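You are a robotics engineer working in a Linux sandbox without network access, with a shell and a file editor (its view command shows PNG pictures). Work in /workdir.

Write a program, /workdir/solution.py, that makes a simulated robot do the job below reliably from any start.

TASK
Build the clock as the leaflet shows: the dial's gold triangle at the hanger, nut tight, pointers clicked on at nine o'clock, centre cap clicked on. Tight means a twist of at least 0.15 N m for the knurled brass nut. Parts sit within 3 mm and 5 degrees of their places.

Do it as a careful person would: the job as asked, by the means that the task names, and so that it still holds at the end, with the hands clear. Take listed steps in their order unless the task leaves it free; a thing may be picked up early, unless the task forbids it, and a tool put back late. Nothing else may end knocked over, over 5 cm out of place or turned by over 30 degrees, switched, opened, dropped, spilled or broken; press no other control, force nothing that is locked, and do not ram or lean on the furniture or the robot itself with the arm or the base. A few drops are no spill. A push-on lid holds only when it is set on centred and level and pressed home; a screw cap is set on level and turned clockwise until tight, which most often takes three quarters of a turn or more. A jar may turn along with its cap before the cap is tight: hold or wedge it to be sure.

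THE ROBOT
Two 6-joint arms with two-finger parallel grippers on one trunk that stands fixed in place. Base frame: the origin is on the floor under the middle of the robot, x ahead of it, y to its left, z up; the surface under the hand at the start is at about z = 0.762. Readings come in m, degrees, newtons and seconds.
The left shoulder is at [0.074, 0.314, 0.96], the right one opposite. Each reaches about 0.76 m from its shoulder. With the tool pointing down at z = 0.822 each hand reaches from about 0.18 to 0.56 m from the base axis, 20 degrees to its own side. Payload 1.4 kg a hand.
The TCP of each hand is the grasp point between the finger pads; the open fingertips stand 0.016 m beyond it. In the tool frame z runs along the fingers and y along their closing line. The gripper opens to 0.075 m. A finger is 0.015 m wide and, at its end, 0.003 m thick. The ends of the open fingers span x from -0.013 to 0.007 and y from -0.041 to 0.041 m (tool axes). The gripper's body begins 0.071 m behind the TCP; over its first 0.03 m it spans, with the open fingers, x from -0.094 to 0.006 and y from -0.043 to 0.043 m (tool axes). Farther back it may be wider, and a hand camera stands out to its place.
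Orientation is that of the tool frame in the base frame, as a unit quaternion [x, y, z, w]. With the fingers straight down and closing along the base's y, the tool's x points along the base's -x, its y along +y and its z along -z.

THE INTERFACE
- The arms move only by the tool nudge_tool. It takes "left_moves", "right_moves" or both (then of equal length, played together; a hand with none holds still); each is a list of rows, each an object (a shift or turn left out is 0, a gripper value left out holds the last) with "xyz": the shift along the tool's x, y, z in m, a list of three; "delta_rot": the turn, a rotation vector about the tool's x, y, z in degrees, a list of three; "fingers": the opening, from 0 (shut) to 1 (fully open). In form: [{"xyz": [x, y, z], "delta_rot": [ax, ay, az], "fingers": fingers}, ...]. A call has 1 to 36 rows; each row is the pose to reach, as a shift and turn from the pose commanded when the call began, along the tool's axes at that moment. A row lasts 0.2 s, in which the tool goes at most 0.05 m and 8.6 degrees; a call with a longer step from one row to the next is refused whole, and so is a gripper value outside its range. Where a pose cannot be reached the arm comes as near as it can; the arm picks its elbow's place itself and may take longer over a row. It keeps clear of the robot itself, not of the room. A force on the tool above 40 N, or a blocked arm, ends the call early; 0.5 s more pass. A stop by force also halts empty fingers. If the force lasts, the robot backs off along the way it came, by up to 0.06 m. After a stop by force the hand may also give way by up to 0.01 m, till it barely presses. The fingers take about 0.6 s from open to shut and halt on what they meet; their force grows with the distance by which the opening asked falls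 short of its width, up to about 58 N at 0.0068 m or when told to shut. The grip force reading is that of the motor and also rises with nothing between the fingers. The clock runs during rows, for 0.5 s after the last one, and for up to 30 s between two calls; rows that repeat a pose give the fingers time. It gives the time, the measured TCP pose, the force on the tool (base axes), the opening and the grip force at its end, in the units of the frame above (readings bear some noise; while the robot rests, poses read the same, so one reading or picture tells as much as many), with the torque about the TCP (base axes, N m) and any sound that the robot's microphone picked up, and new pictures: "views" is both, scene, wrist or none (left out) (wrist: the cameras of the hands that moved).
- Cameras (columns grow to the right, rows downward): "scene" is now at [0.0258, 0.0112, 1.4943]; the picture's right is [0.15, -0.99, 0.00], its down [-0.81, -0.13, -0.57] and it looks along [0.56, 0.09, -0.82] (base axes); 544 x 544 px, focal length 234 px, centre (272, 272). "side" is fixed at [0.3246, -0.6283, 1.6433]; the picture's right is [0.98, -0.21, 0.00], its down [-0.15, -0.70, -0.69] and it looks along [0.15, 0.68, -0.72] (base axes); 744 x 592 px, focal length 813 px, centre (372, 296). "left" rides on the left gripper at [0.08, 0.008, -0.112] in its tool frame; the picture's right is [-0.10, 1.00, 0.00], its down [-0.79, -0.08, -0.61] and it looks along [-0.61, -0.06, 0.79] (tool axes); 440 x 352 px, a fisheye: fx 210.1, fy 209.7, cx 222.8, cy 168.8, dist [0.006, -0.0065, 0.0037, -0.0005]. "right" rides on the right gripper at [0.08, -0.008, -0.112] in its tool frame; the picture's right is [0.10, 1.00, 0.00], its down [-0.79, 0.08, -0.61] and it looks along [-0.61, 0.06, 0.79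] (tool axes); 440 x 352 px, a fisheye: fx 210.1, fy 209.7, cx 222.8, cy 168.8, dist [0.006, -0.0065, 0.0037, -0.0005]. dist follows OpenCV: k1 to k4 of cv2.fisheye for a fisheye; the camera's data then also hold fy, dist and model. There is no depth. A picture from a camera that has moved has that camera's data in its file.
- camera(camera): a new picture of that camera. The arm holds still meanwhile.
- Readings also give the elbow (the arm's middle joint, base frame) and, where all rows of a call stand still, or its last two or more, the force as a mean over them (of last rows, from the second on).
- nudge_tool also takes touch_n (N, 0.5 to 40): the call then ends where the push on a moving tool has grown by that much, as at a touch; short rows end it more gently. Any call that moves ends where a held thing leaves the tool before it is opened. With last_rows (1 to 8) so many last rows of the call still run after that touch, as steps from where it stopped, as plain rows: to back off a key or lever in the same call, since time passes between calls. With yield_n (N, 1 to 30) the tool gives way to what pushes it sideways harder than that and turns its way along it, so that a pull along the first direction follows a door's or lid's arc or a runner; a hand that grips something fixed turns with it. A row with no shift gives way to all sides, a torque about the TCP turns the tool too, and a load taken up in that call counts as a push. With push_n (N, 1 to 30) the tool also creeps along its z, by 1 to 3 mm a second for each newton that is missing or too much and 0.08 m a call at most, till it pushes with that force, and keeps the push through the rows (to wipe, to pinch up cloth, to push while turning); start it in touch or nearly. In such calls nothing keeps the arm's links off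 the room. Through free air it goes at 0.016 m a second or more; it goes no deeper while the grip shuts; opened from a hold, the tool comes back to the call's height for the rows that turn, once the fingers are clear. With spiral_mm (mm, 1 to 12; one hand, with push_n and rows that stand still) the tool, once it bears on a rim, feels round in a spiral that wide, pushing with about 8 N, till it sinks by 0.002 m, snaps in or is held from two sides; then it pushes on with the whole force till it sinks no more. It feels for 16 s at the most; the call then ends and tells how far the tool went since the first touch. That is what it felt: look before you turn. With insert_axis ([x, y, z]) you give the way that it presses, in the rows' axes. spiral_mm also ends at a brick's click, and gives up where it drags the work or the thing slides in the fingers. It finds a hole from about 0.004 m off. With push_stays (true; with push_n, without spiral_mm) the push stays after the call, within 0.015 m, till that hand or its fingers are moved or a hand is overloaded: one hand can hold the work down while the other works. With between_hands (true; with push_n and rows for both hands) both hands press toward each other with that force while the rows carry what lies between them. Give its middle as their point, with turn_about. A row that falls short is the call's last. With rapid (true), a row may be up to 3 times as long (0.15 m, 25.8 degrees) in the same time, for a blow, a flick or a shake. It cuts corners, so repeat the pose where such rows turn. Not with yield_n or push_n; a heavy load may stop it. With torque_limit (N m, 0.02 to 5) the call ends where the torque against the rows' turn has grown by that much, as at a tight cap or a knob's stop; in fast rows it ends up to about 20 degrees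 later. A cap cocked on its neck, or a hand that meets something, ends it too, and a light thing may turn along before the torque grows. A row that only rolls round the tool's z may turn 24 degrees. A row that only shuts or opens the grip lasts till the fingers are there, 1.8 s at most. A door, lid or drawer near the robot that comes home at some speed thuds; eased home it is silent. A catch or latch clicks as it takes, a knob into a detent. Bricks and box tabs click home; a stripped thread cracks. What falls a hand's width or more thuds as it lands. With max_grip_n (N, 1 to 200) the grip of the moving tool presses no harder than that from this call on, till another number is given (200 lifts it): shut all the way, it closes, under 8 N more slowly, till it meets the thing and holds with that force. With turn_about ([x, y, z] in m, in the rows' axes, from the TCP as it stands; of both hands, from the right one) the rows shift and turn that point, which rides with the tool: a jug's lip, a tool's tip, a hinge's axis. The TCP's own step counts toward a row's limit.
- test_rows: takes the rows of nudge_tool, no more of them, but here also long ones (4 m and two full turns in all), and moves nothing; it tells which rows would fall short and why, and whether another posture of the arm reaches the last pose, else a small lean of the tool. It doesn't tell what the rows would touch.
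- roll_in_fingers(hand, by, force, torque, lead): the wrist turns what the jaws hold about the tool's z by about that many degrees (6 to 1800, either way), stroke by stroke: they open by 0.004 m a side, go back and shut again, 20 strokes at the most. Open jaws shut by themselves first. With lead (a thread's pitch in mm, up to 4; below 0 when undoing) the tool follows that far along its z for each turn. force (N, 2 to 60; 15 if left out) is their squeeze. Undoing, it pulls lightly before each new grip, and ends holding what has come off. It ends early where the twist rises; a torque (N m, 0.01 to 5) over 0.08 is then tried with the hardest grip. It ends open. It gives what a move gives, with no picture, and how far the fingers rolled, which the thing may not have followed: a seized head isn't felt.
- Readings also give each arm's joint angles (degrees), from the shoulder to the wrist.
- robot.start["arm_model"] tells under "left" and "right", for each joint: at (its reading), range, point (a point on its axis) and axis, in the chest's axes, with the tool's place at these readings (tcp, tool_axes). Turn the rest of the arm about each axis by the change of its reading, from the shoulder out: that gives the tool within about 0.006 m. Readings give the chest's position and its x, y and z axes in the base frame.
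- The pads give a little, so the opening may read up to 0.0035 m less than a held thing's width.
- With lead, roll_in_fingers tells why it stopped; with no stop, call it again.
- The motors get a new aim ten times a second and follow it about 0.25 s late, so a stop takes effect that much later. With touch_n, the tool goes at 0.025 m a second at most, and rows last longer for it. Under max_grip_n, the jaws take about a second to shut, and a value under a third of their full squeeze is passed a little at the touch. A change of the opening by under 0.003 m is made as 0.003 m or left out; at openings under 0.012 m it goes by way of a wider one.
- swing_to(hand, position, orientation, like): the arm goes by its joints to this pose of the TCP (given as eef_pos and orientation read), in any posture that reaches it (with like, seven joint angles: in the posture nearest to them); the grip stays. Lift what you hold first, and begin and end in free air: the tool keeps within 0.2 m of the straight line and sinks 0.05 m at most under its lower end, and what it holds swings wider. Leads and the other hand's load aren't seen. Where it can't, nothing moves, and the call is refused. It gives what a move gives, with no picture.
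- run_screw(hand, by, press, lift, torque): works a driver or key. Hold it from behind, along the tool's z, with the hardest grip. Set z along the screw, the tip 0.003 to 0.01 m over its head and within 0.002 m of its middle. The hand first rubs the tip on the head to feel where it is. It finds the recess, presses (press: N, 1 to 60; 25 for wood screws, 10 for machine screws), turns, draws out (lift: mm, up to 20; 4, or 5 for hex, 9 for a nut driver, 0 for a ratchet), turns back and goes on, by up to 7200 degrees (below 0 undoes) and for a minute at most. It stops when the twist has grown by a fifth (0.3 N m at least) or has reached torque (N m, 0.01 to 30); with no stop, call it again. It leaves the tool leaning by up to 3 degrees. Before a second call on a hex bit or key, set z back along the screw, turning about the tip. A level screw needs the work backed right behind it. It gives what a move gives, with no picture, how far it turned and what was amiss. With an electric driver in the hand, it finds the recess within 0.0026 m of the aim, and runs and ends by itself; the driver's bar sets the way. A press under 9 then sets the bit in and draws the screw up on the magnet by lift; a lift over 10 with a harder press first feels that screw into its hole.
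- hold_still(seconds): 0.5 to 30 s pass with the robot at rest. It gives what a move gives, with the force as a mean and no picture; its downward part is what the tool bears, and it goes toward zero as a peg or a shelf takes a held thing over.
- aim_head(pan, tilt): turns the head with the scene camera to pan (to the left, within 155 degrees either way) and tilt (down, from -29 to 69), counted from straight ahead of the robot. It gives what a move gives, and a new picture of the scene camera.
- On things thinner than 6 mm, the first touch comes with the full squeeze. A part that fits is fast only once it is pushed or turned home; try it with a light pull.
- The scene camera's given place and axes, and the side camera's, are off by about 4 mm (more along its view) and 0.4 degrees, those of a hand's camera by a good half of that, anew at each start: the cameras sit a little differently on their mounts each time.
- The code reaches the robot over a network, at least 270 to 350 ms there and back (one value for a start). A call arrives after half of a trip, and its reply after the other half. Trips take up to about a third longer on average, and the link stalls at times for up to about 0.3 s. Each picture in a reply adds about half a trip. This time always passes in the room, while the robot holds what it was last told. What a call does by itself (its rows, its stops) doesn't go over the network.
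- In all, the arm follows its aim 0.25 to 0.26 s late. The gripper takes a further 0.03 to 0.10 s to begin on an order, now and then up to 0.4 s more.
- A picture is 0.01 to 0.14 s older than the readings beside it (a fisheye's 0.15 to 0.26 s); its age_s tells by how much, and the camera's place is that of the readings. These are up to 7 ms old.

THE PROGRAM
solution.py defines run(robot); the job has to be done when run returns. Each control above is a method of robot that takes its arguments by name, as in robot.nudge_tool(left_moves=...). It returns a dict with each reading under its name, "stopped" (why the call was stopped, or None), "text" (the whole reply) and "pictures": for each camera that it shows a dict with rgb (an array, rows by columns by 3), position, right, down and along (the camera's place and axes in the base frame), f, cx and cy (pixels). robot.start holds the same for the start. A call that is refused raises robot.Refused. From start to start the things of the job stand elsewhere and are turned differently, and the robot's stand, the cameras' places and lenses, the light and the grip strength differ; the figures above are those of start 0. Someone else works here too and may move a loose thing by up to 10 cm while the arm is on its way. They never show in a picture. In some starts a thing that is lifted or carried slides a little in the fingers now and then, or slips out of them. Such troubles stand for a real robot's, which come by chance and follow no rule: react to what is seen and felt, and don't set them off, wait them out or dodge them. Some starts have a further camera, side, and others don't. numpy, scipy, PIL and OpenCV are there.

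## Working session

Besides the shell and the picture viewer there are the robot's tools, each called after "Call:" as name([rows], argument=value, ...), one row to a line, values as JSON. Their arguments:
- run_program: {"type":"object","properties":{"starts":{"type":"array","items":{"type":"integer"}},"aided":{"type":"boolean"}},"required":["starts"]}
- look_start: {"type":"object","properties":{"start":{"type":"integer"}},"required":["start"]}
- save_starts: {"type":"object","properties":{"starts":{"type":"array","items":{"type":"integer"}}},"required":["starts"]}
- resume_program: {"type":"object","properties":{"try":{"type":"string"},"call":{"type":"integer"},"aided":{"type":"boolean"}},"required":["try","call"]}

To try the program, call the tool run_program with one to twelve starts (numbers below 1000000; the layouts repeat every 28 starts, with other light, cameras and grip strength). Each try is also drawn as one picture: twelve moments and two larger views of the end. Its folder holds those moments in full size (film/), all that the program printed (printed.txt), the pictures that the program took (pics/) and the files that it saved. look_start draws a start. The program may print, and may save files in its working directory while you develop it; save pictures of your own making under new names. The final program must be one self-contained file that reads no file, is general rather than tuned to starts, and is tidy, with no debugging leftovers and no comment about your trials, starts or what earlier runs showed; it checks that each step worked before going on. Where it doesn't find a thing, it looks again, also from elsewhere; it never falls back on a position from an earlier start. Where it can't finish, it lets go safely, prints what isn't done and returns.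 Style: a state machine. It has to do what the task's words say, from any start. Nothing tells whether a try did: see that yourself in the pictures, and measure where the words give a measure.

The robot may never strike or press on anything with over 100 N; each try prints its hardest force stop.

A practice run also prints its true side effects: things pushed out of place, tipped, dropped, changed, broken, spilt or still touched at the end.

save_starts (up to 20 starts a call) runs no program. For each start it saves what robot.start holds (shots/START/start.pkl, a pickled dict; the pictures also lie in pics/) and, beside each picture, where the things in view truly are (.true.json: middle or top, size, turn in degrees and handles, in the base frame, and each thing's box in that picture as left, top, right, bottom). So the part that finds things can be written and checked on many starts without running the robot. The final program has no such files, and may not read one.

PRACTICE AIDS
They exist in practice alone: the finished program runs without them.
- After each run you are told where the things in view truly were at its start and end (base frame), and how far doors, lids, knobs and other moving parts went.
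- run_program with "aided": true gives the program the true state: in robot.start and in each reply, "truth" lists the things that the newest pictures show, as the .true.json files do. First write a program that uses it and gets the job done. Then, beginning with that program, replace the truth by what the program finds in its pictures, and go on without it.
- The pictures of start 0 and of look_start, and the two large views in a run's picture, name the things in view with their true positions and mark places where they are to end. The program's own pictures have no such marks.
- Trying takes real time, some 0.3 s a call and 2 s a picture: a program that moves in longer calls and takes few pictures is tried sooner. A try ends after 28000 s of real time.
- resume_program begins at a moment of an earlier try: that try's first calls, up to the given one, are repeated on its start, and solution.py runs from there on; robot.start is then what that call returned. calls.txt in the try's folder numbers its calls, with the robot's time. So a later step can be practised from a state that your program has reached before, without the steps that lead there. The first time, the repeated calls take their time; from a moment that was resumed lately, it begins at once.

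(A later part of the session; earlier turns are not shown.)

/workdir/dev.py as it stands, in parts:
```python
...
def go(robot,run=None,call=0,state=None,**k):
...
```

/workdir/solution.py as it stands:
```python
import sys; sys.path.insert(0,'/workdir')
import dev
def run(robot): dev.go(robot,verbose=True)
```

```bash
cd /workdir; cat src/08_job.py src/09_job2.py; cat dev.py build.sh
```

```text
# ---------------------------------------------------------------- the job

class Job:
    """The state machine. Each state is a method that returns the name of the next one."""

    def __init__(self, robot):
        self.world = World(robot)
        self.clock = self.world.clock
        self.todo = list(PARTS)
        self.state, self.failures = 'survey', Counter()
        self.arm, self.grasp = None, None   # the hand at work; its tilt and its azimuth at the shaft

    def run(self):
        while self.state:
            try:
                self.state = self.step()
            except (Trouble, self.world.robot.Refused) as trouble:
                print(f'{self.state} ({self.name}): {trouble}')
                self.state = None

    def step(self):
        return getattr(self, self.state)()

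    @property
    def name(self):
        return self.todo[0] if self.todo else 'clock'

    @property
    def shaft(self):
        return self.clock.pose[:3, 3]

    def on_shaft(self, height):
        return self.shaft + height * UP

    # ---- getting about

    def rise(self, arm):
        if apply(arm.pose, CORNER)[2] < TRAVEL_HEIGHT - 0.008:
            arm.move(aloft(arm.pose))

    def park(self, arm, wide=False):
        goal = frame([0.25, 0.46 * arm.sign, 1.0] if wide else [0.30, 0.30 * arm.sign, 0.97], lean(0, 0))
        if np.linalg.norm(arm.pose[:3, 3] - goal[:3, 3]) > 0.07:
            self.rise(arm)
            arm.glide(goal)

    def take_over(self, arm):
        """Makes this the hand at work, with the other one out of its way."""
        other = self.world.other(arm)
        if other.pose[0, 3] > 0.33 or abs(other.pose[1, 3]) < 0.25:
            self.park(other)
        self.arm = arm

    # ---- states: finding things

    def survey(self):
        world = self.world
        for arm in world.arms:
            self.park(arm, wide=True)
        for name, part in PARTS.items():
            world.things[part.board].parts[name] = part.home
        for thing in world.things.values():
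            self.find(thing, PATCHES[thing.name], np.arange(-45, 46, 3))
        return 'calibrate'

    def find(self, thing, patches, headings):
        """Finds a thing with the head camera, turning the head if need be."""
        least = 0.65 * sum(max(weight, 0) for _, _, weight, _ in patches)
        for pan in (0, 20, -20):
            if self.world.head_view is None or pan:
                self.world.head_view = Shot(self.world.call('aim_head', pan=pan, tilt=55)['pictures']['scene'])
            pose, score = locate(self.world.head_view, patches, headings)
            if score > least:
                return self.world.settle(thing, pose)
        raise NotSeen(f'the {thing.name} does not show from the head')

    def calibrate(self):
        """Finds each camera's place on its hand from the open fingers over the bare bench."""
        for arm in self.world.arms:
            for y, azimuth in ((0.17, -25), (0.12, -45), (0.22, -10)):
                arm.glide(frame([0.27, y * arm.sign, 0.84], lean(azimuth * arm.sign, -25)), FULL_OPENING)
                bodies, guess = arm.bodies(), inv(arm.camera)
                fit = Fit(arm.shoot(), bodies[:4], guess, placed(bodies[4:], guess), belief(0.003, 0.23),
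                          pivot=ORIGIN, reaches=(10, 7, 4, 3, 2, 2))
                if fit.share > 0.6:
                    arm.camera = inv(fit.pose)
                    break
            else:
                raise NotSeen(f'the {arm.side} fingers do not show clearly')
            self.park(arm)
        return 'choose'

    def choose(self):
        if not self.todo:
            return 'finish'
        return 'fetch_dial' if self.name == 'dial' else 'fetch'

    def done(self):
        print(f'{self.todo.pop(0)}: done')
        return 'choose'

    # ---- states: the small parts

    def plan(self, arm, source, part):
        """The least tilt, and azimuths on the board and at the shaft, at which the arm can move a part."""
        place, ahead = source[:3, 3], arm.radial(self.shaft)
        if part.angle is None:
            pairs = [(arm.radial(place), ahead)]
        else:
            tip = heading(self.clock.pose) + part.angle
            clear = [azimuth for azimuth in ahead + np.array([0, 5, -5, 10, -10, 15, -15, 20, -20])
                     if abs(wrap(tip - azimuth)) < 46]    # no finger over the blade
            pairs = [(azimuth + wrap(heading(source) - tip), azimuth) for azimuth in clear]
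        for tilt in range(26, 57, 2):
            for there, here in pairs:
                ends = pinch(place, there, tilt), pinch(self.on_shaft(part.seat), here, tilt)
                if all(arm.reaches([T, aloft(T)]) for T in ends):
                    return tilt, there, here
        raise OutOfReach(f'the {arm.side} arm cannot carry the {self.name} level')

    def fetch(self):
        world, name, part = self.world, self.name, PARTS[self.name]
        board = world.things[part.board]
        arm = world.left if board.pose[1, 3] > self.shaft[1] else world.right
        self.take_over(arm)
        tilt, azimuth, _ = self.plan(arm, board.place(name), part)

        def goal(height):
            return pinch(board.place(name)[:3, 3] + (part.hold + height) * UP, azimuth, tilt)

        self.rise(arm)
        arm.glide(aloft(goal(0)), 2 * part.radius + 0.02)
        world.sight(arm, board, span=9)
        tilt, azimuth, at_shaft = self.plan(arm, board.place(name), part)
        for height, step, span in ((0.045, 0.02, 3), (0.016, 0.012, 0), (0.003, 0.004, 0)):
            arm.move(goal(height), step=step)
            _, fit = world.sight(arm, board, span)
        arm.servo(CORNER, apply(goal(0), CORNER), lambda: world.sight(arm, board, learn=False),
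                  azimuth, (0.0008, 0.0007, 0.0007))
        arm.play([arm.command] * 6, 0, max_grip_n=part.grip)
        if abs(arm.opening - 2 * part.radius + 0.001) > 0.003:
            raise Trouble(f'the fingers closed to {arm.opening * 1000:.0f} mm')
        world.sight(arm, board, learn=False)
        arm.part, arm.load = name, inv(arm.pose) @ board.place(name)
        del board.parts[name]
        arm.move(shifted(arm.pose, 0.03 * UP), step=0.004)
        world.loosen(board, 0.001, 0.5)
        self.check_load(arm, arm.shoot())
        self.grasp = tilt, at_shaft
        return 'thread'

    def check_load(self, arm, shot):
        """Measures how the part sits in the fingers."""
        if arm.opening < PARTS[arm.part].radius:
            raise Trouble(f'the {arm.part} has left the fingers')
        pose, share = self.world.measure(arm, shot, SHAPES[arm.part], arm.pose @ arm.load,
                                         (0.0001, 0.001, 0.001), 3)
        if share > 0.4:
            arm.load = inv(arm.pose) @ pose

    def thread(self):
        world, arm, part = self.world, self.arm, PARTS[self.name]
        tilt, azimuth = self.grasp

        def goal(height):
            R = lean(azimuth, tilt)
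            if part.angle is not None:
                R = about_z(heading(self.clock.pose) + part.angle - heading(frame(R=R) @ arm.load)) @ R
            return frame(self.on_shaft(height) - R @ arm.load[:3, 3], R)

        self.rise(arm)
        arm.glide(aloft(goal(0)))
        shot, _ = world.sight(arm, self.clock, span=9)
        self.check_load(arm, shot)
        for height, step in ((0.018, 0.012), (0.007, 0.004)):
            arm.move(goal(SHAFT_TOP + height), step=step)
            shot, _ = world.sight(arm, self.clock)
        self.check_load(arm, shot)
        self.centre_dial(arm, shot)
        self.lower(arm, lambda: world.sight(arm, self.clock, learn=False), (0, 1, 3))
        return {'spacer': 'release', 'washer': 'release', 'nut': 'start_nut'}.get(self.name, 'press')

    def lower(self, arm, look, joints):
        """Lowers the held part round the shaft; where it catches on a ledge, tries again a little aside."""
        part, point = PARTS[arm.part], arm.load[:3, 3]
        axes = about_z(arm.radial(self.shaft))
        for aim in 0.0007 * np.array([(0, 0), (1, 0), (-1, 0), (0, 1), (0, -1), (2, 0), (-2, 0),
                                      (1, 1), (-1, -1), (1, -1), (-1, 1)]):
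            stalls, kick = 0, arm.kick.copy()
            for _ in range(70):
                at = (apply(arm.pose, point) - self.shaft) @ axes
                error, left = aim - at[:2], at[2] - part.rest
                if left < 0.001 or stalls == 3:
                    break
                descend = np.abs(error).max() < slack(part, at[2])
                shift = np.r_[np.clip(0.85 * error, -0.003, 0.003), -min(left, 0.004) if descend else np.nan]
                arm.pulse(arm.complete(shift, axes, point, joints), point, list(joints), look)
                if descend:
                    stalls = stalls + 1 if apply(arm.pose, point)[2] - self.shaft[2] > at[2] - 0.0004 else 0
                    kick = kick if stalls else arm.kick.copy()
            arm.kick = kick
            if left < 0.0022:
                return
            arm.servo(point, apply(arm.pose, point) + 0.003 * UP, look, 0, (0.002, 0.002, 0.002), joints)
        raise Trouble('it does not go down the shaft')

    def let_go(self, arm, height):
        """Opens the fingers, notes the part at this height on the shaft and lifts the hand away."""
        name, part = arm.part, PARTS[arm.part]
        angle = heading(inv(self.clock.pose) @ arm.pose @ arm.load)
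        arm.relax()
        arm.relax(2 * part.radius + 0.014, rows=3)
        arm.part, self.clock.parts[name] = None, frame(height * UP, about_z(angle))
        arm.move(shifted(arm.pose, 0.03 * UP), step=0.006)

    def release(self):
        self.let_go(self.arm, PARTS[self.name].seat)
        self.inspect(self.arm, self.name)
        return 'done'

    def inspect(self, arm, name):
        """Measures a part on the shaft and returns its pose in the clock's frame."""
        shot, _ = self.world.sight(arm, self.clock)
        pose, share = self.world.measure(arm, shot, SHAPES[name], self.clock.place(name),
                                         (0.0003, 0.001, 0.002), (0.5, 0.5, 5))
        pose = inv(self.clock.pose) @ pose
        return pose, share

    def centre_dial(self, arm, shot):
        """The dial's hole is wide, so the shaft is measured against the dial, which serves as the landmark."""
        if 'dial' not in self.clock.parts:
            return
        pose, share = self.world.measure(arm, shot, SHAFT, self.clock.pose, (0.0001, 0.002, 0.0002), 0.1)
        if share > 0.5:
            shift = (inv(self.clock.pose) @ pose)[:3, 3] * [1, 1, 0]
            self.clock.parts['dial'] = shifted(self.clock.parts['dial'], -shift)
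            arm.bias[:3] -= self.clock.pose[:3, :3] @ shift

    # ---- states: the dial

    def fetch_dial(self):
        world, arm, part = self.world, self.world.left, PARTS['dial']
        board = world.things[part.board]
        self.take_over(arm)

        def goal(back, up):
            centre = apply(board.place('dial'), DIAL_THICKNESS / 2 * UP)
            return shifted(edgewise(centre, azimuth, 10), up * UP - back * toward(azimuth))

        for azimuth in range(0, -80, -3):
            if arm.reaches([goal(0.04, 0.09), goal(0.04, 0.01), goal(0, 0), goal(0, 0.1)], margin=8):
                break
        self.rise(arm)
        arm.glide(goal(0.04, 0.09), 0.032)
        world.sight(arm, board, span=9)
        for back, up, step in ((0.04, 0.012, 0.02), (0.02, 0.003, 0.012), (0, 0.002, 0.006)):
            arm.move(goal(back, up), step=step)
            world.sight(arm, board)
        start = arm.pose
        arm.load = inv(edgewise(DIAL_THICKNESS / 2 * UP, 0, 0))
        for opening, up in ((0.022, 0.003), (0.014, 0.006), (0, 0.008)):
            arm.move(shifted(start, up * UP), opening, strain=0, max_grip_n=part.grip)
            arm.play([arm.command] * 3, opening)
        if not 0.002 < arm.opening < 0.009:
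            raise Trouble(f'the fingers closed to {arm.opening * 1000:.0f} mm')
        arm.part = 'dial'
        del board.parts['dial']
        arm.move(shifted(arm.pose, 0.03 * UP), step=0.006)
        arm.move(shifted(start, 0.1 * UP))
        world.loosen(board, 0.001, 0.5)
        return 'watch'

    def watch(self):
        """Stations the right camera over the clock: the hand that holds the dial sees only its edge."""
        arm = self.world.right
        azimuth = arm.radial(self.shaft)
        for back, tilt in ((0.06, 40), (0.07, 45), (0.085, 48), (0.1, 50)):
            post = frame(self.on_shaft(0.125) - back * toward(azimuth), lean(azimuth, tilt))
            if arm.reaches([post]):
                break
        arm.glide(post, FULL_OPENING)
        self.world.sight(arm, self.clock, span=9)
        self.world.sight(arm, self.clock)
        return 'thread_dial'

    def see_dial(self, guess, span=0):
        """The dial's pose from the right camera, with x toward the triangle."""
        world, arm = self.world, self.world.right
        for wider in (0, 4, 9):
            shot = arm.shoot()
            pose, share = world.measure(arm, shot, SHAPES['dial'], guess, 0.01, (5, 5, 1), span + wider)
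            angle, match = triangle_angle(shot, inv(arm.pose @ arm.camera) @ pose)
            pose, share = world.measure(arm, shot, SHAPES['dial'], pose @ frame(R=about_z(angle)),
                                        0.005, 3, dots=DIAL_DOTS)
            if share > 0.5 and match > 0.15:
                return pose
        raise NotSeen('the dial does not show in the right camera')

    def thread_dial(self):
        arm, part = self.world.left, PARTS['dial']

        def goal(height):
            R = edgewise(ORIGIN, azimuth, dip)[:3, :3]
            return frame(self.on_shaft(height) - R @ arm.load[:3, 3], R)

        def look():
            expected = arm.pose @ arm.load
            arm.bias[:3] += (self.see_dial(expected) - expected)[:3, 3]

        for dip, azimuth in ((dip, azimuth) for dip in range(3, 13) for azimuth in range(-90, -40, 3)):
            if arm.reaches([goal(SHAFT_TOP + 0.025), goal(part.seat), shifted(goal(part.seat), -0.045 * toward(azimuth))]):
                break
        arm.glide(goal(SHAFT_TOP + 0.025))
        arm.load = inv(arm.pose) @ self.see_dial(arm.pose @ arm.load, span=5)
        for height, step in ((0.014, 0.008), (0.006, 0.004)):
            arm.move(goal(SHAFT_TOP + height), step=step)
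            look()
        self.lower(arm, look, (0, 1, 4))
        dial = arm.pose @ arm.load
        for opening in (0.012, 0.024):
            arm.relax(opening, rows=3)
        arm.part = None
        arm.move(shifted(arm.pose, -0.045 * toward(azimuth)), step=0.006)
        arm.move(shifted(arm.pose, 0.075 * UP - 0.02 * toward(azimuth)))
        self.note_dial(frame(self.on_shaft(part.seat), about_z(heading(dial))))
        self.clock.solids = SHAFT
        return 'turn_dial'

    def note_dial(self, guess):
        """Checks that the dial lies flat on the spacer and returns its angle from the hanger."""
        pose = inv(self.clock.pose) @ self.see_dial(guess)
        seat = PARTS['dial'].seat * UP
        if np.linalg.norm(pose[:3, 3] - seat) > 0.005 or slant(pose) > 4:
            raise Trouble('the dial does not lie flat on the spacer')
        self.clock.parts['dial'] = frame(seat, about_z(heading(pose)))
        return heading(pose)

    def turn_dial(self):
        """Rubs the dial's rim round with the shut fingers till the triangle is at the hanger."""
        world, arm = self.world, self.world.left
        angle = heading(self.clock.parts['dial'])
        if abs(angle) < 1.5:
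            return 'done'
        centre = self.on_shaft(PARTS['dial'].seat + DIAL_THICKNESS / 2)
        azimuth = arm.radial(centre) - 20 + np.clip(angle, -50, 50) / 2
        self.rise(arm)
        arm.glide(aloft(at_rim(centre, azimuth, 0.015)), 0)
        world.sight(arm, self.clock, span=5)
        arm.move(at_rim(centre, azimuth, 0.012))
        world.sight(arm, self.clock)
        arm.move(at_rim(centre, azimuth, 0), step=0.003, strain=0)
        travel = 0
        for _ in range(6):
            angle = self.note_dial(self.clock.place('dial'))
            if abs(angle) < 0.8 or abs(travel) >= 50:
                break
            by = -np.clip(0.9 * angle, -50, 50)
            arc = [at_rim(centre, azimuth + a, -0.001) for a in np.linspace(0, by, int(abs(by) / 3) + 2)[1:]]
            arm.follow(arc, strain=arm.strain_for(1.5 * toward(azimuth + by / 2), CORNER))
            azimuth, travel = azimuth + by, travel + by
        arm.move(shifted(arm.pose, -0.012 * toward(azimuth)), step=0.004, strain=0)
        self.rise(arm)
        self.note_dial(self.clock.place('dial'))
        return 'turn_dial'

    # ---- states: the nut

    def stroke(self, arm, by, push):
        """Turns the gripped nut clockwise about the shaft."""
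        start, axis = arm.pose, self.on_shaft(heading(self.clock.pose) * 0 + 0.018)
        arc = [turned(start, axis, about_z(-a)) for a in np.linspace(0, by, int(by / 4.5) + 2)[1:]]
        return arm.follow(arc, strain=arm.strain_for(-push * UP, apply(inv(start), axis)))

    def start_nut(self):
        self.stroke(self.arm, 15, 3)
        self.let_go(self.arm, PARTS['nut'].rest)
        return 'tighten'

    def sweep(self):
        """The arm, tilt and range of azimuths that give the longest stroke round the nut."""
        options = []
        for arm in self.world.arms:
            ahead = arm.radial(self.shaft)
            for tilt in (30, 36, 42):
                half = 0
                while half < 65 and all(arm.reaches([pinch(self.on_shaft(height), ahead + way * (half + 5), tilt)
                                                     for height in (0.013, 0.026)]) for way in (1, -1)):
                    half += 5
                options.append((half - 0.1 * tilt, arm, tilt, ahead + half, ahead - half))
        return max(options, key=lambda option: option[0])[1:]

    def tighten(self):
        world, part = self.world, PARTS['nut']
        arm, tilt, first, last = self.sweep()
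        self.take_over(arm)
        opening = 2 * part.radius + 0.013

        def goal(azimuth, height):
            return pinch(self.clock.place('nut')[:3, 3] + (part.hold + height) * UP, azimuth, tilt)

        self.rise(arm)
        azimuth = (first + last) / 2
        arm.glide(aloft(goal(azimuth, 0)), opening)
        world.sight(arm, self.clock, span=9)
        arm.move(goal(azimuth, 0.02))
        shot, _ = world.sight(arm, self.clock)
        self.centre_dial(arm, shot)
        for _ in range(int(2600 / (first - last))):
            arm.follow([goal(a, 0.003) for a in np.linspace(azimuth, first, int((first - azimuth) / 7) + 2)], opening)
            world.sight(arm, self.clock)
            arm.servo(CORNER, apply(goal(first, 0.0005), CORNER), lambda: world.sight(arm, self.clock, learn=False),
                      first, (0.0013, 0.0011, 0.0014))
            arm.relax(0, rows=5, max_grip_n=15)
            self.stroke(arm, first - last, 1.5)
            twist_felt = arm.torque[2]
            world.sight(arm, self.clock)
            arm.relax()
            arm.relax(opening, rows=3)
            azimuth = last
            height = max(part.seat, self.clock.parts['nut'][2, 3] - 0.00075 * (first - last) / 360)
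            self.clock.parts['nut'] = frame(height * UP)
            if twist_felt > 0.25:
                break
        else:
            raise Trouble('the nut does not come tight')
        arm.move(shifted(arm.pose, 0.03 * UP), step=0.006)
        self.inspect(arm, 'nut')
        return 'done'

    # ---- states: pointers and cap

    def press(self):
        """Presses the held part down till it clicks."""
        world, arm = self.world, self.arm
        point, at, outward = arm.load[:3, 3], arm.link, toward(arm.radial(self.shaft))
        world.heard.clear()
        for force, spread in ((6, 0), (12, 0), (16, 0), (19, 0.1), (22, 0.18), (25, 0.25), (28, 0.36)):
            reply = arm.play([at + arm.strain_for(force * (spread * outward - UP), point)] * 3)
            if reply['stopped'] or any('snap' in sound for sound in world.heard):
                break
        arm.play([at] * 3)
        if not any('snap' in sound for sound in world.heard):
            raise Trouble('it does not click')
        world.sight(arm, self.clock, learn=False)
        return 'release'

    def finish(self):
        for arm in self.world.arms:
            self.park(arm)
        print('the clock is built')


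def run(robot):
    Job(robot).run()
"""dev harness: logs, overlays, pickles"""
import sys,pickle,glob,time,traceback,os
sys.path.insert(0,'/workdir')
import clock as C
from clock import *
np.set_printoptions(precision=1,suppress=True,linewidth=190)
S=dict(calls=0,job=None,verbose=False,draw=True,stop=None,reply=None,pics=0)
def mm(x): return np.r_[x[:3]*1e3,np.degrees(x[3:])]
def wrapm(cls,name):
    def deco(f):
        old=getattr(cls,name)
        setattr(cls,name,lambda self,*a,**k:f(old,self,*a,**k))
    return deco
C.World.__getstate__=lambda s:{k:(None if k=='head_view' else v) for k,v in s.__dict__.items() if k!='robot'}
_ids={id(s):(n,i) for n,ss in list(SHAPES.items())+[('SHAFT',SHAFT)] for i,s in enumerate(ss)}
class P(pickle.Pickler):
    def persistent_id(s,o): return _ids.get(id(o)) if isinstance(o,Solid) else None
class U(pickle.Unpickler):
    def persistent_load(s,p): return (SHAFT if p[0]=='SHAFT' else SHAPES[p[0]])[p[1]]
@wrapm(C.World,'call')
def _(old,w,control,**k):
    r=old(w,control,**k); S['calls']+=1
    if r.get('pictures'): S['pics']+=1
    if 'clock' in r: S['reply']=r
    if r.get('truth'): S['truth']={**S.get('truth',{}),**{t['name']:(S['calls'],t) for t in r['truth']}}
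    if r.get('stopped'): print('   STOP',S['calls'],r['stopped'])
    for key in r:
        if key not in w.robot.start and key not in('stopped','pictures','truth') and 'allow' not in key and 'mean' not in key and 'so far' not in key and 'camera' not in key: print('   +',S['calls'],key,r[key])
    return r
def truth(*names):
    for n,(c,t) in S.get('truth',{}).items():
        if any(x in n for x in names) and c>=S['calls']-1: print('      T',n[-12:],np.array(t['centre'])*1e3,'yaw',t.get('yaw'),'tilt',t.get('tilt'),t.get('foot_top_z'))
def overlay(shot,fit,tag,others=()):
    if not S['draw']: return
    s=2; im=cv2.resize(shot.rgb,None,fx=s,fy=s,interpolation=cv2.INTER_CUBIC).clip(0,255).astype(np.uint8)
    if hasattr(fit,'points'):
        for u,g in zip(shot.project(apply(fit.pose,fit.points)),fit.found): cv2.circle(im,tuple(np.round((u+.5)*s-.5).astype(int)),1,(0,255,0) if g else (255,0,0),-1)
    cv2.imwrite(f'd{S["calls"]:04d}_{tag}.jpg',im[:,:,::-1],[1,80])
@wrapm(C.Fit,'__init__')
def _(old,f,shot,*a,**k): old(f,shot,*a,**k); S['fit']=f
@wrapm(C.World,'sight')
def _(old,w,arm,thing,span=0,learn=True):
    before=inv(thing.pose)@arm.pose
    try: shot,fit=old(w,arm,thing,span,learn)
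    except NotSeen: overlay(S['shot'],S['fit'],'FAIL'); raise
    if learn or fit.share<.6: overlay(shot,fit,thing.name.split()[0])
    if learn or fit.share<.6: print(f'   sight {S["calls"]} {arm.side[0]} {thing.name[:5]} {fit.share:.2f} n{len(fit.found)} jump',mm(twist(inv(thing.pose)@arm.pose,before)))
    return shot,fit
@wrapm(C.Arm,'shoot')
def _(old,a): S['shot']=old(a); return S['shot']
@wrapm(C.World,'measure')
def _(old,w,arm,shot,solids,pose,*a,**k):
    T,share=old(w,arm,shot,solids,pose,*a,**k); n=_ids[id(solids[0])][0]
    if n!='dial' or 'dots' in k:
        overlay(shot,S['fit'],'m_'+n.split()[0]); X=inv(w.clock.pose)@T
        if n!='dial' or not S.get('inpulse'): print(f'   measure {S["calls"]} {n} {share:.2f} n{len(S["fit"].found)} d',mm(twist(T,pose)),'at',X[:3,3]*1e3,'hd %.1f sl %.1f'%(heading(X),slant(X))); truth(n.split()[0] if n!='cap' else 'centre cap')
    return T,share
@wrapm(C.Arm,'pulse')
def _(old,a,shift,point,joints,look):
    p0=apply(a.pose,point); S['inpulse']=1
    try: old(a,shift,point,joints,look)
    finally: S['inpulse']=0
    p=apply(a.pose,point); F=about_z(a.radial(p)); sh=a.world.clock.pose[:3,3]
    if S['verbose']: print('      pulse',S['calls'],'want',shift@F*1e3,'got',(p-p0)@F*1e3,*(('at',(p-sh)@F*1e3) if np.linalg.norm((p-sh)[:2])<.03 else ()),'kick',np.round(a.kick[:,joints].ravel()*100).astype(int),'%.2f'%S['fit'].share)
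@wrapm(C.Arm,'servo')
def _(old,a,point,goal,look,az,*b,**k):
    c=S['calls']; ok=old(a,point,goal,look,az,*b,**k); print('   servo',ok,(S['calls']-c)//2,'err',(goal-apply(a.pose,point))@about_z(az)*1e3); return ok
@wrapm(C.Job,'lower')
def _(old,j,arm,*a):
    c=S['calls']; old(j,arm,*a); X=inv(j.clock.pose)@arm.pose@arm.load; print('   lowered',(S['calls']-c)//2,X[:3,3]*1e3,'hd %.1f'%heading(X))
@wrapm(C.Job,'plan')
def _(old,j,*a): r=old(j,*a); print('   plan',np.array(r)); return r
@wrapm(C.Job,'sweep')
def _(old,j,*a): r=old(j,*a); print('   sweep',r[0].side,np.array(r[1:])); return r
@wrapm(C.Job,'stroke')
def _(old,j,arm,*a,**k):
    t0=arm.torque[2]; r=old(j,arm,*a,**k); print('   stroke',S['calls'],'torque %.2f -> %.2f'%(t0,arm.torque[2]),'F',np.array(r[arm.side+'_force']),'open %.1f'%(arm.opening*1e3)); return r
class Stop(Exception): pass
@wrapm(C.Job,'step')
def _(old,j):
    tag=j.state+'_'+j.name.split()[0]
    if j.state not in('choose','done'):
        with open(f'j{S["calls"]:04d}_{tag}.pkl','wb') as f: P(f).dump(j)
        print(f'== {tag} call {S["calls"]} pics {S["pics"]} t {S["reply"]["clock"] if S["reply"] else 0} real {time.time()-S["t0"]:.0f}')
    if S['stop'] and tag.startswith(S['stop']): raise Stop
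    return old(j)
def load(run,call,robot=None):
    j=U(open(sorted(glob.glob(f'/workdir/runs/{run}*/j{call:04d}_*.pkl'),key=os.path.getmtime)[-1],'rb')).load(); j.world.robot=robot; S['calls']=call; return j
def go(robot,run=None,call=0,state=None,**k):
    S.update(k); S['t0']=time.time()
    j=load(run,call,robot) if run else Job(robot)
    if state: j.state=state
    try: j.run()
    except Stop: pass
    except Exception: traceback.print_exc(file=sys.stdout)
    print('END call',S['calls'],'pics',S['pics'],'real %.0f'%(time.time()-S['t0']),'cpu %.0f'%time.process_time()); return j
#!/bin/bash
# build.sh [dev]
cd /workdir; cat src/0*.py > clock.py
if [ "$1" = final ]; then cp clock.py solution.py; fi
```

```bash
cd /workdir; sed -i "s/and 'camera' not in key:/and 'camera' not in key and 'taken' not in key:/" dev.py; cat > solution.py <<'E'
import sys; sys.path.insert(0,'/workdir')
import dev,time
def run(robot):
    print('wall',time.strftime('%H:%M:%S'))
    dev.go(robot,stop='thread_spacer')
    print('wall',time.strftime('%H:%M:%S'))
E
nproc; free -g; ls runs/028_start3 | grep -v '^d0\|^j0'
```

```text
2
               total        used        free      shared  buff/cache   available
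Mem:               3           0           3           0           0           3
Swap:              0           0           0
calls.txt
d1015_clock.jpg
film
film.png
pics
printed.txt
solution.py
```

Call:
run_program(starts=[8,11,13,26,5,17], aided=true)

```text
start 8: the program ran to its end; ended at 58 s after 33 calls; force stops 0; side effects: ck spacer is still touched; picture: runs/029_start8/film.png
truly, at the start (base frame, m): black rubber spacer middle [0.576, 0.269, 0.759], turned -94.0 degrees; poured clock dial middle [0.544, 0.401, 0.797], turned -24.0 degrees; brass washer middle [0.481, 0.275, 0.758], turned -94.0 degrees; knurled brass nut middle [0.573, -0.062, 0.761], turned -88.0 degrees; short hour pointer middle [0.576, -0.185, 0.76], turned -88.0 degrees; long minute pointer middle [0.487, -0.169, 0.76], turned -88.0 degrees; brass centre cap middle [0.478, -0.064, 0.762], turned -88.0 degrees; clean stir stick middle [0.577, -0.443, 0.839], turned -69.0 degrees; clean stir stick middle [0.604, -0.411, 0.839], turned 171.0 degrees; hands board middle [0.525, -0.138, 0.751], turned -88.0 degrees; stick pot middle [0.6, -0.435, 0.804], turned 0.0 degrees; clean stir stick middle [0.619, -0.451, 0.839], turned 48.0 degrees; gold bottle lid middle [0.293, -0.551, 0.778], turned to 0.0 degrees (shut 0.0, open 150.0); gold bottle cap middle [0.293, -0.561, 0.778], turned 2.0 degrees; gold paint bottle middle [0.295, -0.605, 0.778], turned 2.0 degrees; berry bottle cap middle [0.194, -0.565, 0.778], turned 6.0 degrees
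truly, at the end (base frame, m): black rubber spacer middle [0.574, 0.27, 0.783], turned -93.0 degrees; poured clock dial middle [0.544, 0.401, 0.797], turned -24.0 degrees; brass washer middle [0.481, 0.275, 0.758], turned -94.0 degrees; knurled brass nut middle [0.573, -0.062, 0.761], turned -88.0 degrees; short hour pointer middle [0.576, -0.185, 0.76], turned -88.0 degrees; long minute pointer middle [0.487, -0.169, 0.76], turned -88.0 degrees; brass centre cap middle [0.478, -0.064, 0.762], turned -88.0 degrees; dial board middle [0.531, 0.362, 0.771], turned -94.0 degrees; clock movement middle [0.565, 0.11, 0.831], turned -90.0 degrees; movement holder middle [0.53, 0.11, 0.775], turned -90.0 degrees; clock leaflet middle [0.823, 0.152, 0.873], turned -96.0 degrees; gold bottle lid middle [0.293, -0.551, 0.778], turned to 0.0 degrees (shut 0.0, open 150.0); gold bottle cap middle [0.293, -0.561, 0.778], turned 2.0 degrees; berry bottle lid middle [0.193, -0.555, 0.778], turned to 0.0 degrees (shut 0.0, open 150.0); berry bottle cap middle [0.194, -0.565, 0.778], turned 6.0 degrees; copper jar cap middle [0.14, -0.564, 0.787], turned 2.0 degrees
truly, parts that move: gold bottle lid turns from 0 (shut) to 150 (open) degrees: 0 at the start, 0 to 0 on the way, 0 at the end; violet bottle lid turns from 0 (shut) to 150 (open) degrees: 0 at the start, 0 to 0 on the way, 0 at the end; berry bottle lid turns from 0 (shut) to 150 (open) degrees: 0 at the start, 0 to 0 on the way, 0 at the end; teal bottle lid turns from 0 (shut) to 150 (open) degrees: 0 at the start, 0 to 0 on the way, 0 at the end
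wall 21:07:38
== survey_spacer call 0 pics 0 t 0 real 0
== calibrate_spacer call 3 pics 1 t 6.6 real 7
== fetch_spacer call 11 pics 3 t 27.5 real 22
   plan [ 26.   -4.2 -23. ]
   sight 13 l dial  0.90 n156 jump [ -5.3 -13.7   7.7   1.3  -1.9   3.4]
   plan [ 26.   -3.8 -23. ]
   sight 15 l dial  0.73 n231 jump [-2.3  5.  -3.6 -1.  -2.4 -0.4]
   sight 17 l dial  0.82 n276 jump [ 0.4  0.8  0.4 -0.7  1.3 -0.8]
   sight 19 l dial  0.85 n273 jump [ 0.4  0.1 -0.6 -0.6  0.1 -0. ]
   servo True 5 err [ 0.6 -0.1  0. ]
   measure 33 spacer 1.00 n46 d [ 0.   0.  -0.   0.   1.6 -0.6] at [ 61.9 164.3 -37.9] hd -4.1 sl 2.3
      T ubber spacer [574. 270. 783.] yaw -93.0 tilt 1 [0.781, 0.785]
== thread_spacer call 33 pics 14 t 57.6 real 58
END call 33 pics 14 real 58 cpu 2
wall 21:08:36

start 11: the program ran to its end; ended at 11 s after 4 calls; force stops 0; side effects: none; picture: runs/029_start11/film.png
truly, at the start (base frame, m): black rubber spacer middle [0.564, 0.262, 0.759], turned -94.0 degrees; poured clock dial middle [0.534, 0.394, 0.797], turned -24.0 degrees; brass washer middle [0.469, 0.269, 0.758], turned -94.0 degrees; knurled brass nut middle [0.572, -0.134, 0.761], turned -87.0 degrees; short hour pointer middle [0.578, -0.257, 0.76], turned -87.0 degrees; long minute pointer middle [0.489, -0.243, 0.76], turned -87.0 degrees; brass centre cap middle [0.478, -0.138, 0.762], turned -87.0 degrees; gold bottle lid middle [0.293, -0.601, 0.778], turned to 0.0 degrees (shut 0.0, open 150.0); gold bottle cap middle [0.293, -0.611, 0.778], turned 2.0 degrees; berry bottle lid middle [0.193, -0.605, 0.778], turned to 0.0 degrees (shut 0.0, open 150.0); berry bottle cap middle [0.194, -0.615, 0.778], turned 6.0 degrees; copper jar cap middle [0.14,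 -0.614, 0.787], turned 2.0 degrees; gold paint bottle middle [0.295, -0.655, 0.778], turned 2.0 degrees; clock movement middle [0.565, 0.06, 0.831], turned -90.0 degrees; berry paint bottle middle [0.199, -0.658, 0.778], turned 6.0 degrees; violet bottle lid middle [0.089, -0.605, 0.778], turned to 0.0 degrees (shut 0.0, open 150.0)
truly, at the end (base frame, m): black rubber spacer middle [0.564, 0.262, 0.759], turned -94.0 degrees; poured clock dial middle [0.534, 0.394, 0.797], turned -24.0 degrees; brass washer middle [0.469, 0.269, 0.758], turned -94.0 degrees; knurled brass nut middle [0.572, -0.134, 0.761], turned -87.0 degrees; short hour pointer middle [0.578, -0.257, 0.76], turned -87.0 degrees; long minute pointer middle [0.489, -0.243, 0.76], turned -87.0 degrees; brass centre cap middle [0.478, -0.138, 0.762], turned -87.0 degrees; gold bottle lid middle [0.293, -0.601, 0.778], turned to 0.0 degrees (shut 0.0, open 150.0); gold bottle cap middle [0.293, -0.611, 0.778], turned 2.0 degrees; berry bottle lid middle [0.193, -0.605, 0.778], turned to 0.0 degrees (shut 0.0, open 150.0); berry bottle cap middle [0.194, -0.615, 0.778], turned 6.0 degrees; copper jar cap middle [0.14, -0.614, 0.787], turned 2.0 degrees; gold paint bottle middle [0.295, -0.655, 0.778], turned 2.0 degrees; berry paint bottle middle [0.199, -0.658, 0.778], turned 6.0 degrees; violet bottle lid middle [0.089, -0.605, 0.778], turned to 0.0 degrees (shut 0.0, open 150.0); copper paint jar middle [0.142, -0.658, 0.787], turned 2.0 degrees
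truly, parts that move: gold bottle lid turns from 0 (shut) to 150 (open) degrees: 0 at the start, 0 to 0 on the way, 0 at the end; berry bottle lid turns from 0 (shut) to 150 (open) degrees: 0 at the start, 0 to 0 on the way, 0 at the end; violet bottle lid turns from 0 (shut) to 150 (open) degrees: 0 at the start, 0 to 0 on the way, 0 at the end
wall 21:07:38
== survey_spacer call 0 pics 0 t 0 real 0
survey (spacer): the dial board does not show from the head
END call 4 pics 3 real 10 cpu 2
wall 21:07:48

start 13: the program ran to its end; ended at 67 s after 42 calls; force stops 0; side effects: ck spacer is still touched; picture: runs/029_start13/film.png
truly, at the start (base frame, m): black rubber spacer middle [0.565, 0.218, 0.759], turned -96.0 degrees; poured clock dial middle [0.538, 0.351, 0.797], turned -26.0 degrees; brass washer middle [0.471, 0.228, 0.758], turned -96.0 degrees; knurled brass nut middle [0.604, -0.154, 0.761], turned -95.0 degrees; short hour pointer middle [0.593, -0.277, 0.76], turned -95.0 degrees; long minute pointer middle [0.506, -0.251, 0.76], turned -95.0 degrees; brass centre cap middle [0.509, -0.146, 0.762], turned -95.0 degrees; gold bottle lid middle [0.293, -0.601, 0.778], turned to 0.0 degrees (shut 0.0, open 150.0); gold bottle cap middle [0.293, -0.611, 0.778], turned 2.0 degrees; berry bottle lid middle [0.193, -0.605, 0.778], turned to 0.0 degrees (shut 0.0, open 150.0); berry bottle cap middle [0.194, -0.615, 0.778], turned 6.0 degrees; copper jar cap middle [0.14, -0.614, 0.787], turned 2.0 degrees; gold paint bottle middle [0.295, -0.655, 0.778], turned 2.0 degrees; berry paint bottle middle [0.199, -0.658, 0.778], turned 6.0 degrees; clock movement middle [0.565, 0.06, 0.831], turned -90.0 degrees; violet bottle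 lid middle [0.089, -0.605, 0.778], turned to 0.0 degrees (shut 0.0, open 150.0)
truly, at the end (base frame, m): black rubber spacer middle [0.563, 0.219, 0.782], turned -96.0 degrees; poured clock dial middle [0.538, 0.352, 0.797], turned -26.0 degrees; brass washer middle [0.47, 0.228, 0.758], turned -96.0 degrees; knurled brass nut middle [0.604, -0.154, 0.761], turned -95.0 degrees; short hour pointer middle [0.593, -0.277, 0.76], turned -95.0 degrees; long minute pointer middle [0.506, -0.251, 0.76], turned -95.0 degrees; brass centre cap middle [0.509, -0.146, 0.762], turned -95.0 degrees; dial board middle [0.524, 0.313, 0.771], turned -96.0 degrees; clock movement middle [0.565, 0.06, 0.831], turned -90.0 degrees; movement holder middle [0.53, 0.06, 0.775], turned -90.0 degrees; clock leaflet middle [0.824, 0.027, 0.873], turned -90.0 degrees; hands board middle [0.547, -0.224, 0.751], turned -95.0 degrees; gold bottle lid middle [0.293, -0.601, 0.778], turned to 0.0 degrees (shut 0.0, open 150.0); gold bottle cap middle [0.293, -0.611, 0.778], turned 2.0 degrees; clean stir stick middle [0.604, -0.461, 0.839], turned 171.0 degrees; berry bottle lid middle [0.193, -0.605, 0.778], turned to 0.0 degrees (shut 0.0, open 150.0)
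truly, parts that move: gold bottle lid turns from 0 (shut) to 150 (open) degrees: 0 at the start, 0 to 0 on the way, 0 at the end; berry bottle lid turns from 0 (shut) to 150 (open) degrees: 0 at the start, 0 to 0 on the way, 0 at the end; violet bottle lid turns from 0 (shut) to 150 (open) degrees: 0 at the start, 0 to 0 on the way, 0 at the end
wall 21:07:54
== survey_spacer call 0 pics 0 t 0 real 0
== calibrate_spacer call 2 pics 1 t 5.4 real 4
== fetch_spacer call 10 pics 3 t 26.5 real 20
   plan [ 26.  -10.  -27.6]
   sight 12 l dial  0.89 n152 jump [-4.8 -6.8  2.3  0.6 -0.4 -2.9]
   plan [ 26.   -9.8 -27.6]
   sight 14 l dial  0.92 n249 jump [-0.5  1.3 -0.6 -0.3 -0.5  0.2]
   sight 16 l dial  0.91 n281 jump [ 1.1  1.4 -0.2 -0.3 -0.1  0.1]
   sight 18 l dial  0.93 n294 jump [-1.  -0.7 -0.6  0.   0.4 -0.3]
   servo True 10 err [-0.2  0.2 -0.6]
   measure 42 spacer 1.00 n46 d [-0.  -0.1 -0.1  0.5  1.9 -0. ] at [ 35.8 156.1 -39. ] hd -5.3 sl 2.6
      T ubber spacer [563. 219. 781.] yaw -96.0 tilt 1 [0.779, 0.784]
== thread_spacer call 42 pics 19 t 66.5 real 72
END call 42 pics 19 real 72 cpu 2
wall 21:09:06

start 26: the program ran to its end; ended at 62 s after 40 calls; force stops 0; side effects: ck spacer is still touched; picture: runs/029_start26/film.png
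truly, at the start (base frame, m): black rubber spacer middle [0.553, 0.255, 0.759], turned -99.0 degrees; poured clock dial middle [0.535, 0.39, 0.797], turned -29.0 degrees; brass washer middle [0.46, 0.271, 0.758], turned -99.0 degrees; knurled brass nut middle [0.597, -0.132, 0.761], turned -90.0 degrees; short hour pointer middle [0.596, -0.255, 0.76], turned -90.0 degrees; long minute pointer middle [0.508, -0.237, 0.76], turned -90.0 degrees; brass centre cap middle [0.502, -0.132, 0.762], turned -90.0 degrees; gold bottle lid middle [0.293, -0.601, 0.778], turned to 0.0 degrees (shut 0.0, open 150.0); gold bottle cap middle [0.293, -0.611, 0.778], turned 2.0 degrees; berry bottle lid middle [0.193, -0.605, 0.778], turned to 0.0 degrees (shut 0.0, open 150.0); berry bottle cap middle [0.194, -0.615, 0.778], turned 6.0 degrees; copper jar cap middle [0.14, -0.614, 0.787], turned 2.0 degrees; gold paint bottle middle [0.295, -0.655, 0.778], turned 2.0 degrees; berry paint bottle middle [0.199, -0.658, 0.778], turned 6.0 degrees; clock movement middle [0.565, 0.06, 0.831], turned -90.0 degrees; violet bottle lid middle [0.089, -0.605, 0.778], turned to 0.0 degrees (shut 0.0, open 150.0)
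truly, at the end (base frame, m): black rubber spacer middle [0.549, 0.255, 0.781], turned -100.0 degrees; poured clock dial middle [0.535, 0.39, 0.797], turned -30.0 degrees; brass washer middle [0.459, 0.271, 0.758], turned -100.0 degrees; knurled brass nut middle [0.597, -0.132, 0.761], turned -90.0 degrees; short hour pointer middle [0.596, -0.255, 0.76], turned -90.0 degrees; long minute pointer middle [0.508, -0.237, 0.76], turned -90.0 degrees; brass centre cap middle [0.502, -0.132, 0.762], turned -90.0 degrees; dial board middle [0.518, 0.352, 0.771], turned -100.0 degrees; clock movement middle [0.565, 0.06, 0.831], turned -90.0 degrees; movement holder middle [0.53, 0.06, 0.775], turned -90.0 degrees; clock leaflet middle [0.771, 0.146, 0.873], turned -95.0 degrees; hands board middle [0.546, -0.207, 0.751], turned -90.0 degrees; gold bottle lid middle [0.293, -0.601, 0.778], turned to 0.0 degrees (shut 0.0, open 150.0); gold bottle cap middle [0.293, -0.611, 0.778], turned 2.0 degrees; berry bottle lid middle [0.193, -0.605, 0.778], turned to 0.0 degrees (shut 0.0, open 150.0); berry bottle cap middle [0.194, -0.615, 0.778], turned 6.0 degrees
truly, parts that move: gold bottle lid turns from 0 (shut) to 150 (open) degrees: 0 at the start, 0 to 0 on the way, 0 at the end; berry bottle lid turns from 0 (shut) to 150 (open) degrees: 0 at the start, 0 to 0 on the way, 0 at the end; violet bottle lid turns from 0 (shut) to 150 (open) degrees: 0 at the start, 0 to 0 on the way, 0 at the end
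wall 21:07:38
== survey_spacer call 0 pics 0 t 0 real 0
== calibrate_spacer call 2 pics 1 t 5.4 real 6
== fetch_spacer call 10 pics 3 t 26.1 real 21
   plan [ 26.   -5.9 -27.5]
   sight 12 l dial  0.89 n159 jump [  2.8 -11.5   6.9   2.3  -0.7   0.5]
   plan [ 26.   -5.6 -27.5]
   sight 14 l dial  0.91 n245 jump [-3.   5.2 -2.6 -1.2 -1.4 -1.3]
   sight 16 l dial  0.88 n274 jump [ 0.3  0.2 -0.4 -0.7  0.1 -0.1]
   sight 18 l dial  0.87 n275 jump [ 0.1  0.2 -0.2 -0.3  0.2 -0.2]
   servo True 9 err [0.  0.2 0.5]
   measure 40 spacer 1.00 n45 d [-0.  -0.2  0.3  0.5  2.3  0.1] at [ 24.8 194.6 -39.8] hd -9.0 sl 3.7
      T ubber spacer [549. 255. 781.] yaw -100.0 tilt 1 [0.778, 0.783]
== thread_spacer call 40 pics 18 t 61.9 real 61
END call 40 pics 18 real 61 cpu 2
wall 21:08:39

start 5: the program ran to its end; ended at 51 s after 29 calls; force stops 0; side effects: ck spacer is still touched; picture: runs/029_start5/film.png
truly, at the start (base frame, m): black rubber spacer middle [0.568, 0.238, 0.759], turned -98.0 degrees; poured clock dial middle [0.546, 0.372, 0.797], turned -28.0 degrees; brass washer middle [0.474, 0.251, 0.758], turned -98.0 degrees; knurled brass nut middle [0.574, -0.105, 0.761], turned -82.0 degrees; short hour pointer middle [0.59, -0.227, 0.76], turned -82.0 degrees; long minute pointer middle [0.5, -0.221, 0.76], turned -82.0 degrees; brass centre cap middle [0.48, -0.117, 0.762], turned -82.0 degrees; gold bottle lid middle [0.293, -0.601, 0.778], turned to 0.0 degrees (shut 0.0, open 150.0); gold bottle cap middle [0.293, -0.611, 0.778], turned 2.0 degrees; berry bottle lid middle [0.193, -0.605, 0.778], turned to 0.0 degrees (shut 0.0, open 150.0); berry bottle cap middle [0.194, -0.615, 0.778], turned 6.0 degrees; copper jar cap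 middle [0.14, -0.614, 0.787], turned 2.0 degrees; gold paint bottle middle [0.295, -0.655, 0.778], turned 2.0 degrees; berry paint bottle middle [0.199, -0.658, 0.778], turned 6.0 degrees; violet bottle lid middle [0.089, -0.605, 0.778], turned to 0.0 degrees (shut 0.0, open 150.0); copper paint jar middle [0.142, -0.658, 0.787], turned 2.0 degrees
truly, at the end (base frame, m): black rubber spacer middle [0.564, 0.238, 0.781], turned -98.0 degrees; poured clock dial middle [0.546, 0.372, 0.797], turned -28.0 degrees; brass washer middle [0.473, 0.252, 0.758], turned -98.0 degrees; knurled brass nut middle [0.574, -0.105, 0.761], turned -82.0 degrees; short hour pointer middle [0.59, -0.227, 0.76], turned -82.0 degrees; long minute pointer middle [0.5, -0.221, 0.76], turned -82.0 degrees; brass centre cap middle [0.48, -0.117, 0.762], turned -82.0 degrees; dial board middle [0.53, 0.334, 0.771], turned -98.0 degrees; clock movement middle [0.565, 0.06, 0.831], turned -90.0 degrees; movement holder middle [0.53, 0.06, 0.775], turned -90.0 degrees; clock leaflet middle [0.772, 0.162, 0.873], turned -89.0 degrees; hands board middle [0.534, -0.186, 0.751], turned -82.0 degrees; gold bottle lid middle [0.293, -0.601, 0.778], turned to 0.0 degrees (shut 0.0, open 150.0); clean stir stick middle [0.577, -0.493, 0.839], turned -69.0 degrees; gold bottle cap middle [0.293, -0.611, 0.778], turned 2.0 degrees; clean stir stick middle [0.604, -0.461, 0.839], turned 171.0 degrees
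truly, parts that move: gold bottle lid turns from 0 (shut) to 150 (open) degrees: 0 at the start, 0 to 0 on the way, 0 at the end; berry bottle lid turns from 0 (shut) to 150 (open) degrees: 0 at the start, 0 to 0 on the way, 0 at the end; violet bottle lid turns from 0 (shut) to 150 (open) degrees: 0 at the start, 0 to 0 on the way, 0 at the end
wall 21:07:54
== survey_spacer call 0 pics 0 t 0 real 0
== calibrate_spacer call 1 pics 1 t 1.4 real 2
== fetch_spacer call 9 pics 3 t 22.4 real 17
   plan [ 26.   -7.7 -26.8]
   sight 11 l dial  0.90 n157 jump [  2.6 -11.6   2.6   1.5   2.2   1.5]
   plan [ 26.   -7.6 -26.8]
   sight 13 l dial  0.86 n239 jump [-1.6  5.1 -2.3 -1.2 -1.2 -1.1]
   sight 15 l dial  0.85 n275 jump [ 0.   0.5 -0.8 -0.7 -0.1 -0.1]
   sight 17 l dial  0.84 n274 jump [ 0.2  0.3 -0.  -0.3  0.2 -0.2]
   servo True 4 err [0.8 0.3 0.4]
   measure 29 spacer 0.98 n43 d [-0.  -0.3  0.1  0.2  2.4 -0. ] at [ 23.7 174.7 -39.4] hd -9.6 sl 3.3
      T ubber spacer [564. 238. 781.] yaw -98.0 tilt 1 [0.779, 0.783]
== thread_spacer call 29 pics 13 t 50.0 real 51
END call 29 pics 13 real 51 cpu 2
wall 21:08:44

start 17: the program ran to its end; ended at 51 s after 29 calls; force stops 0; side effects: ck spacer is still touched; picture: runs/029_start17/film.png
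truly, at the start (base frame, m): black rubber spacer middle [0.586, 0.242, 0.759], turned -91.0 degrees; poured clock dial middle [0.549, 0.373, 0.797], turned -21.0 degrees; brass washer middle [0.491, 0.244, 0.758], turned -91.0 degrees; knurled brass nut middle [0.582, -0.117, 0.761], turned -95.0 degrees; short hour pointer middle [0.571, -0.24, 0.76], turned -95.0 degrees; long minute pointer middle [0.485, -0.214, 0.76], turned -95.0 degrees; brass centre cap middle [0.487, -0.109, 0.762], turned -95.0 degrees; gold bottle lid middle [0.293, -0.601, 0.778], turned to 0.0 degrees (shut 0.0, open 150.0); gold bottle cap middle [0.293, -0.611, 0.778], turned 2.0 degrees; berry bottle lid middle [0.193, -0.605, 0.778], turned to 0.0 degrees (shut 0.0, open 150.0); berry bottle cap middle [0.194, -0.615, 0.778], turned 6.0 degrees; copper jar cap middle [0.14, -0.614, 0.787], turned 2.0 degrees; gold paint bottle middle [0.295, -0.655, 0.778], turned 2.0 degrees; berry paint bottle middle [0.199, -0.658, 0.778], turned 6.0 degrees; violet bottle lid middle [0.089, -0.605, 0.778], turned to 0.0 degrees (shut 0.0, open 150.0); copper paint jar middle [0.142, -0.658, 0.787], turned 2.0 degrees
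truly, at the end (base frame, m): black rubber spacer middle [0.579, 0.242, 0.777], turned -91.0 degrees; poured clock dial middle [0.548, 0.373, 0.797], turned -22.0 degrees; brass washer middle [0.489, 0.245, 0.758], turned -92.0 degrees; knurled brass nut middle [0.582, -0.117, 0.761], turned -95.0 degrees; short hour pointer middle [0.571, -0.24, 0.76], turned -95.0 degrees; long minute pointer middle [0.485, -0.214, 0.76], turned -95.0 degrees; brass centre cap middle [0.487, -0.109, 0.762], turned -95.0 degrees; dial board middle [0.536, 0.334, 0.771], turned -92.0 degrees; clock movement middle [0.565, 0.06, 0.831], turned -90.0 degrees; movement holder middle [0.53, 0.06, 0.775], turned -90.0 degrees; clock leaflet middle [0.777, 0.022, 0.873], turned -92.0 degrees; hands board middle [0.526, -0.188, 0.751], turned -95.0 degrees; gold bottle lid middle [0.293, -0.601, 0.778], turned to 0.0 degrees (shut 0.0, open 150.0); clean stir stick middle [0.577, -0.493, 0.839], turned -69.0 degrees; gold bottle cap middle [0.293, -0.611, 0.778], turned 2.0 degrees; clean stir stick middle [0.604, -0.461, 0.839], turned 171.0 degrees
truly, parts that move: gold bottle lid turns from 0 (shut) to 150 (open) degrees: 0 at the start, 0 to 0 on the way, 0 at the end; berry bottle lid turns from 0 (shut) to 150 (open) degrees: 0 at the start, 0 to 0 on the way, 0 at the end; violet bottle lid turns from 0 (shut) to 150 (open) degrees: 0 at the start, 0 to 0 on the way, 0 at the end
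wall 21:07:37
== survey_spacer call 0 pics 0 t 0 real 0
== calibrate_spacer call 1 pics 1 t 1.3 real 2
== fetch_spacer call 9 pics 3 t 22.6 real 19
   plan [ 26.   -7.4 -27.9]
   sight 11 l dial  0.90 n157 jump [-2.3 -9.  -2.4 -0.1  2.2 -0. ]
   plan [ 26.   -7.4 -27.9]
   sight 13 l dial  0.90 n239 jump [ 0.5  0.8  0.1 -0.1 -0.5 -0.2]
   sight 15 l dial  0.82 n273 jump [-0.2  0.5 -0.6 -0.1  0.3  0. ]
   sight 17 l dial  0.86 n293 jump [ 0.2 -0.2 -0.1 -0.1 -0.1 -0.1]
   servo True 4 err [ 0.2  0.3 -0.5]
   measure 29 spacer 1.00 n46 d [-0.  -0.1  0.1 -0.4  2.  -0. ] at [ 44.9 180.2 -43. ] hd -0.6 sl 3.4
      T ubber spacer [579. 242. 777.] yaw -91.0 tilt 2 [0.774, 0.779]
== thread_spacer call 29 pics 13 t 50.5 real 52
END call 29 pics 13 real 52 cpu 2
wall 21:08:29
```

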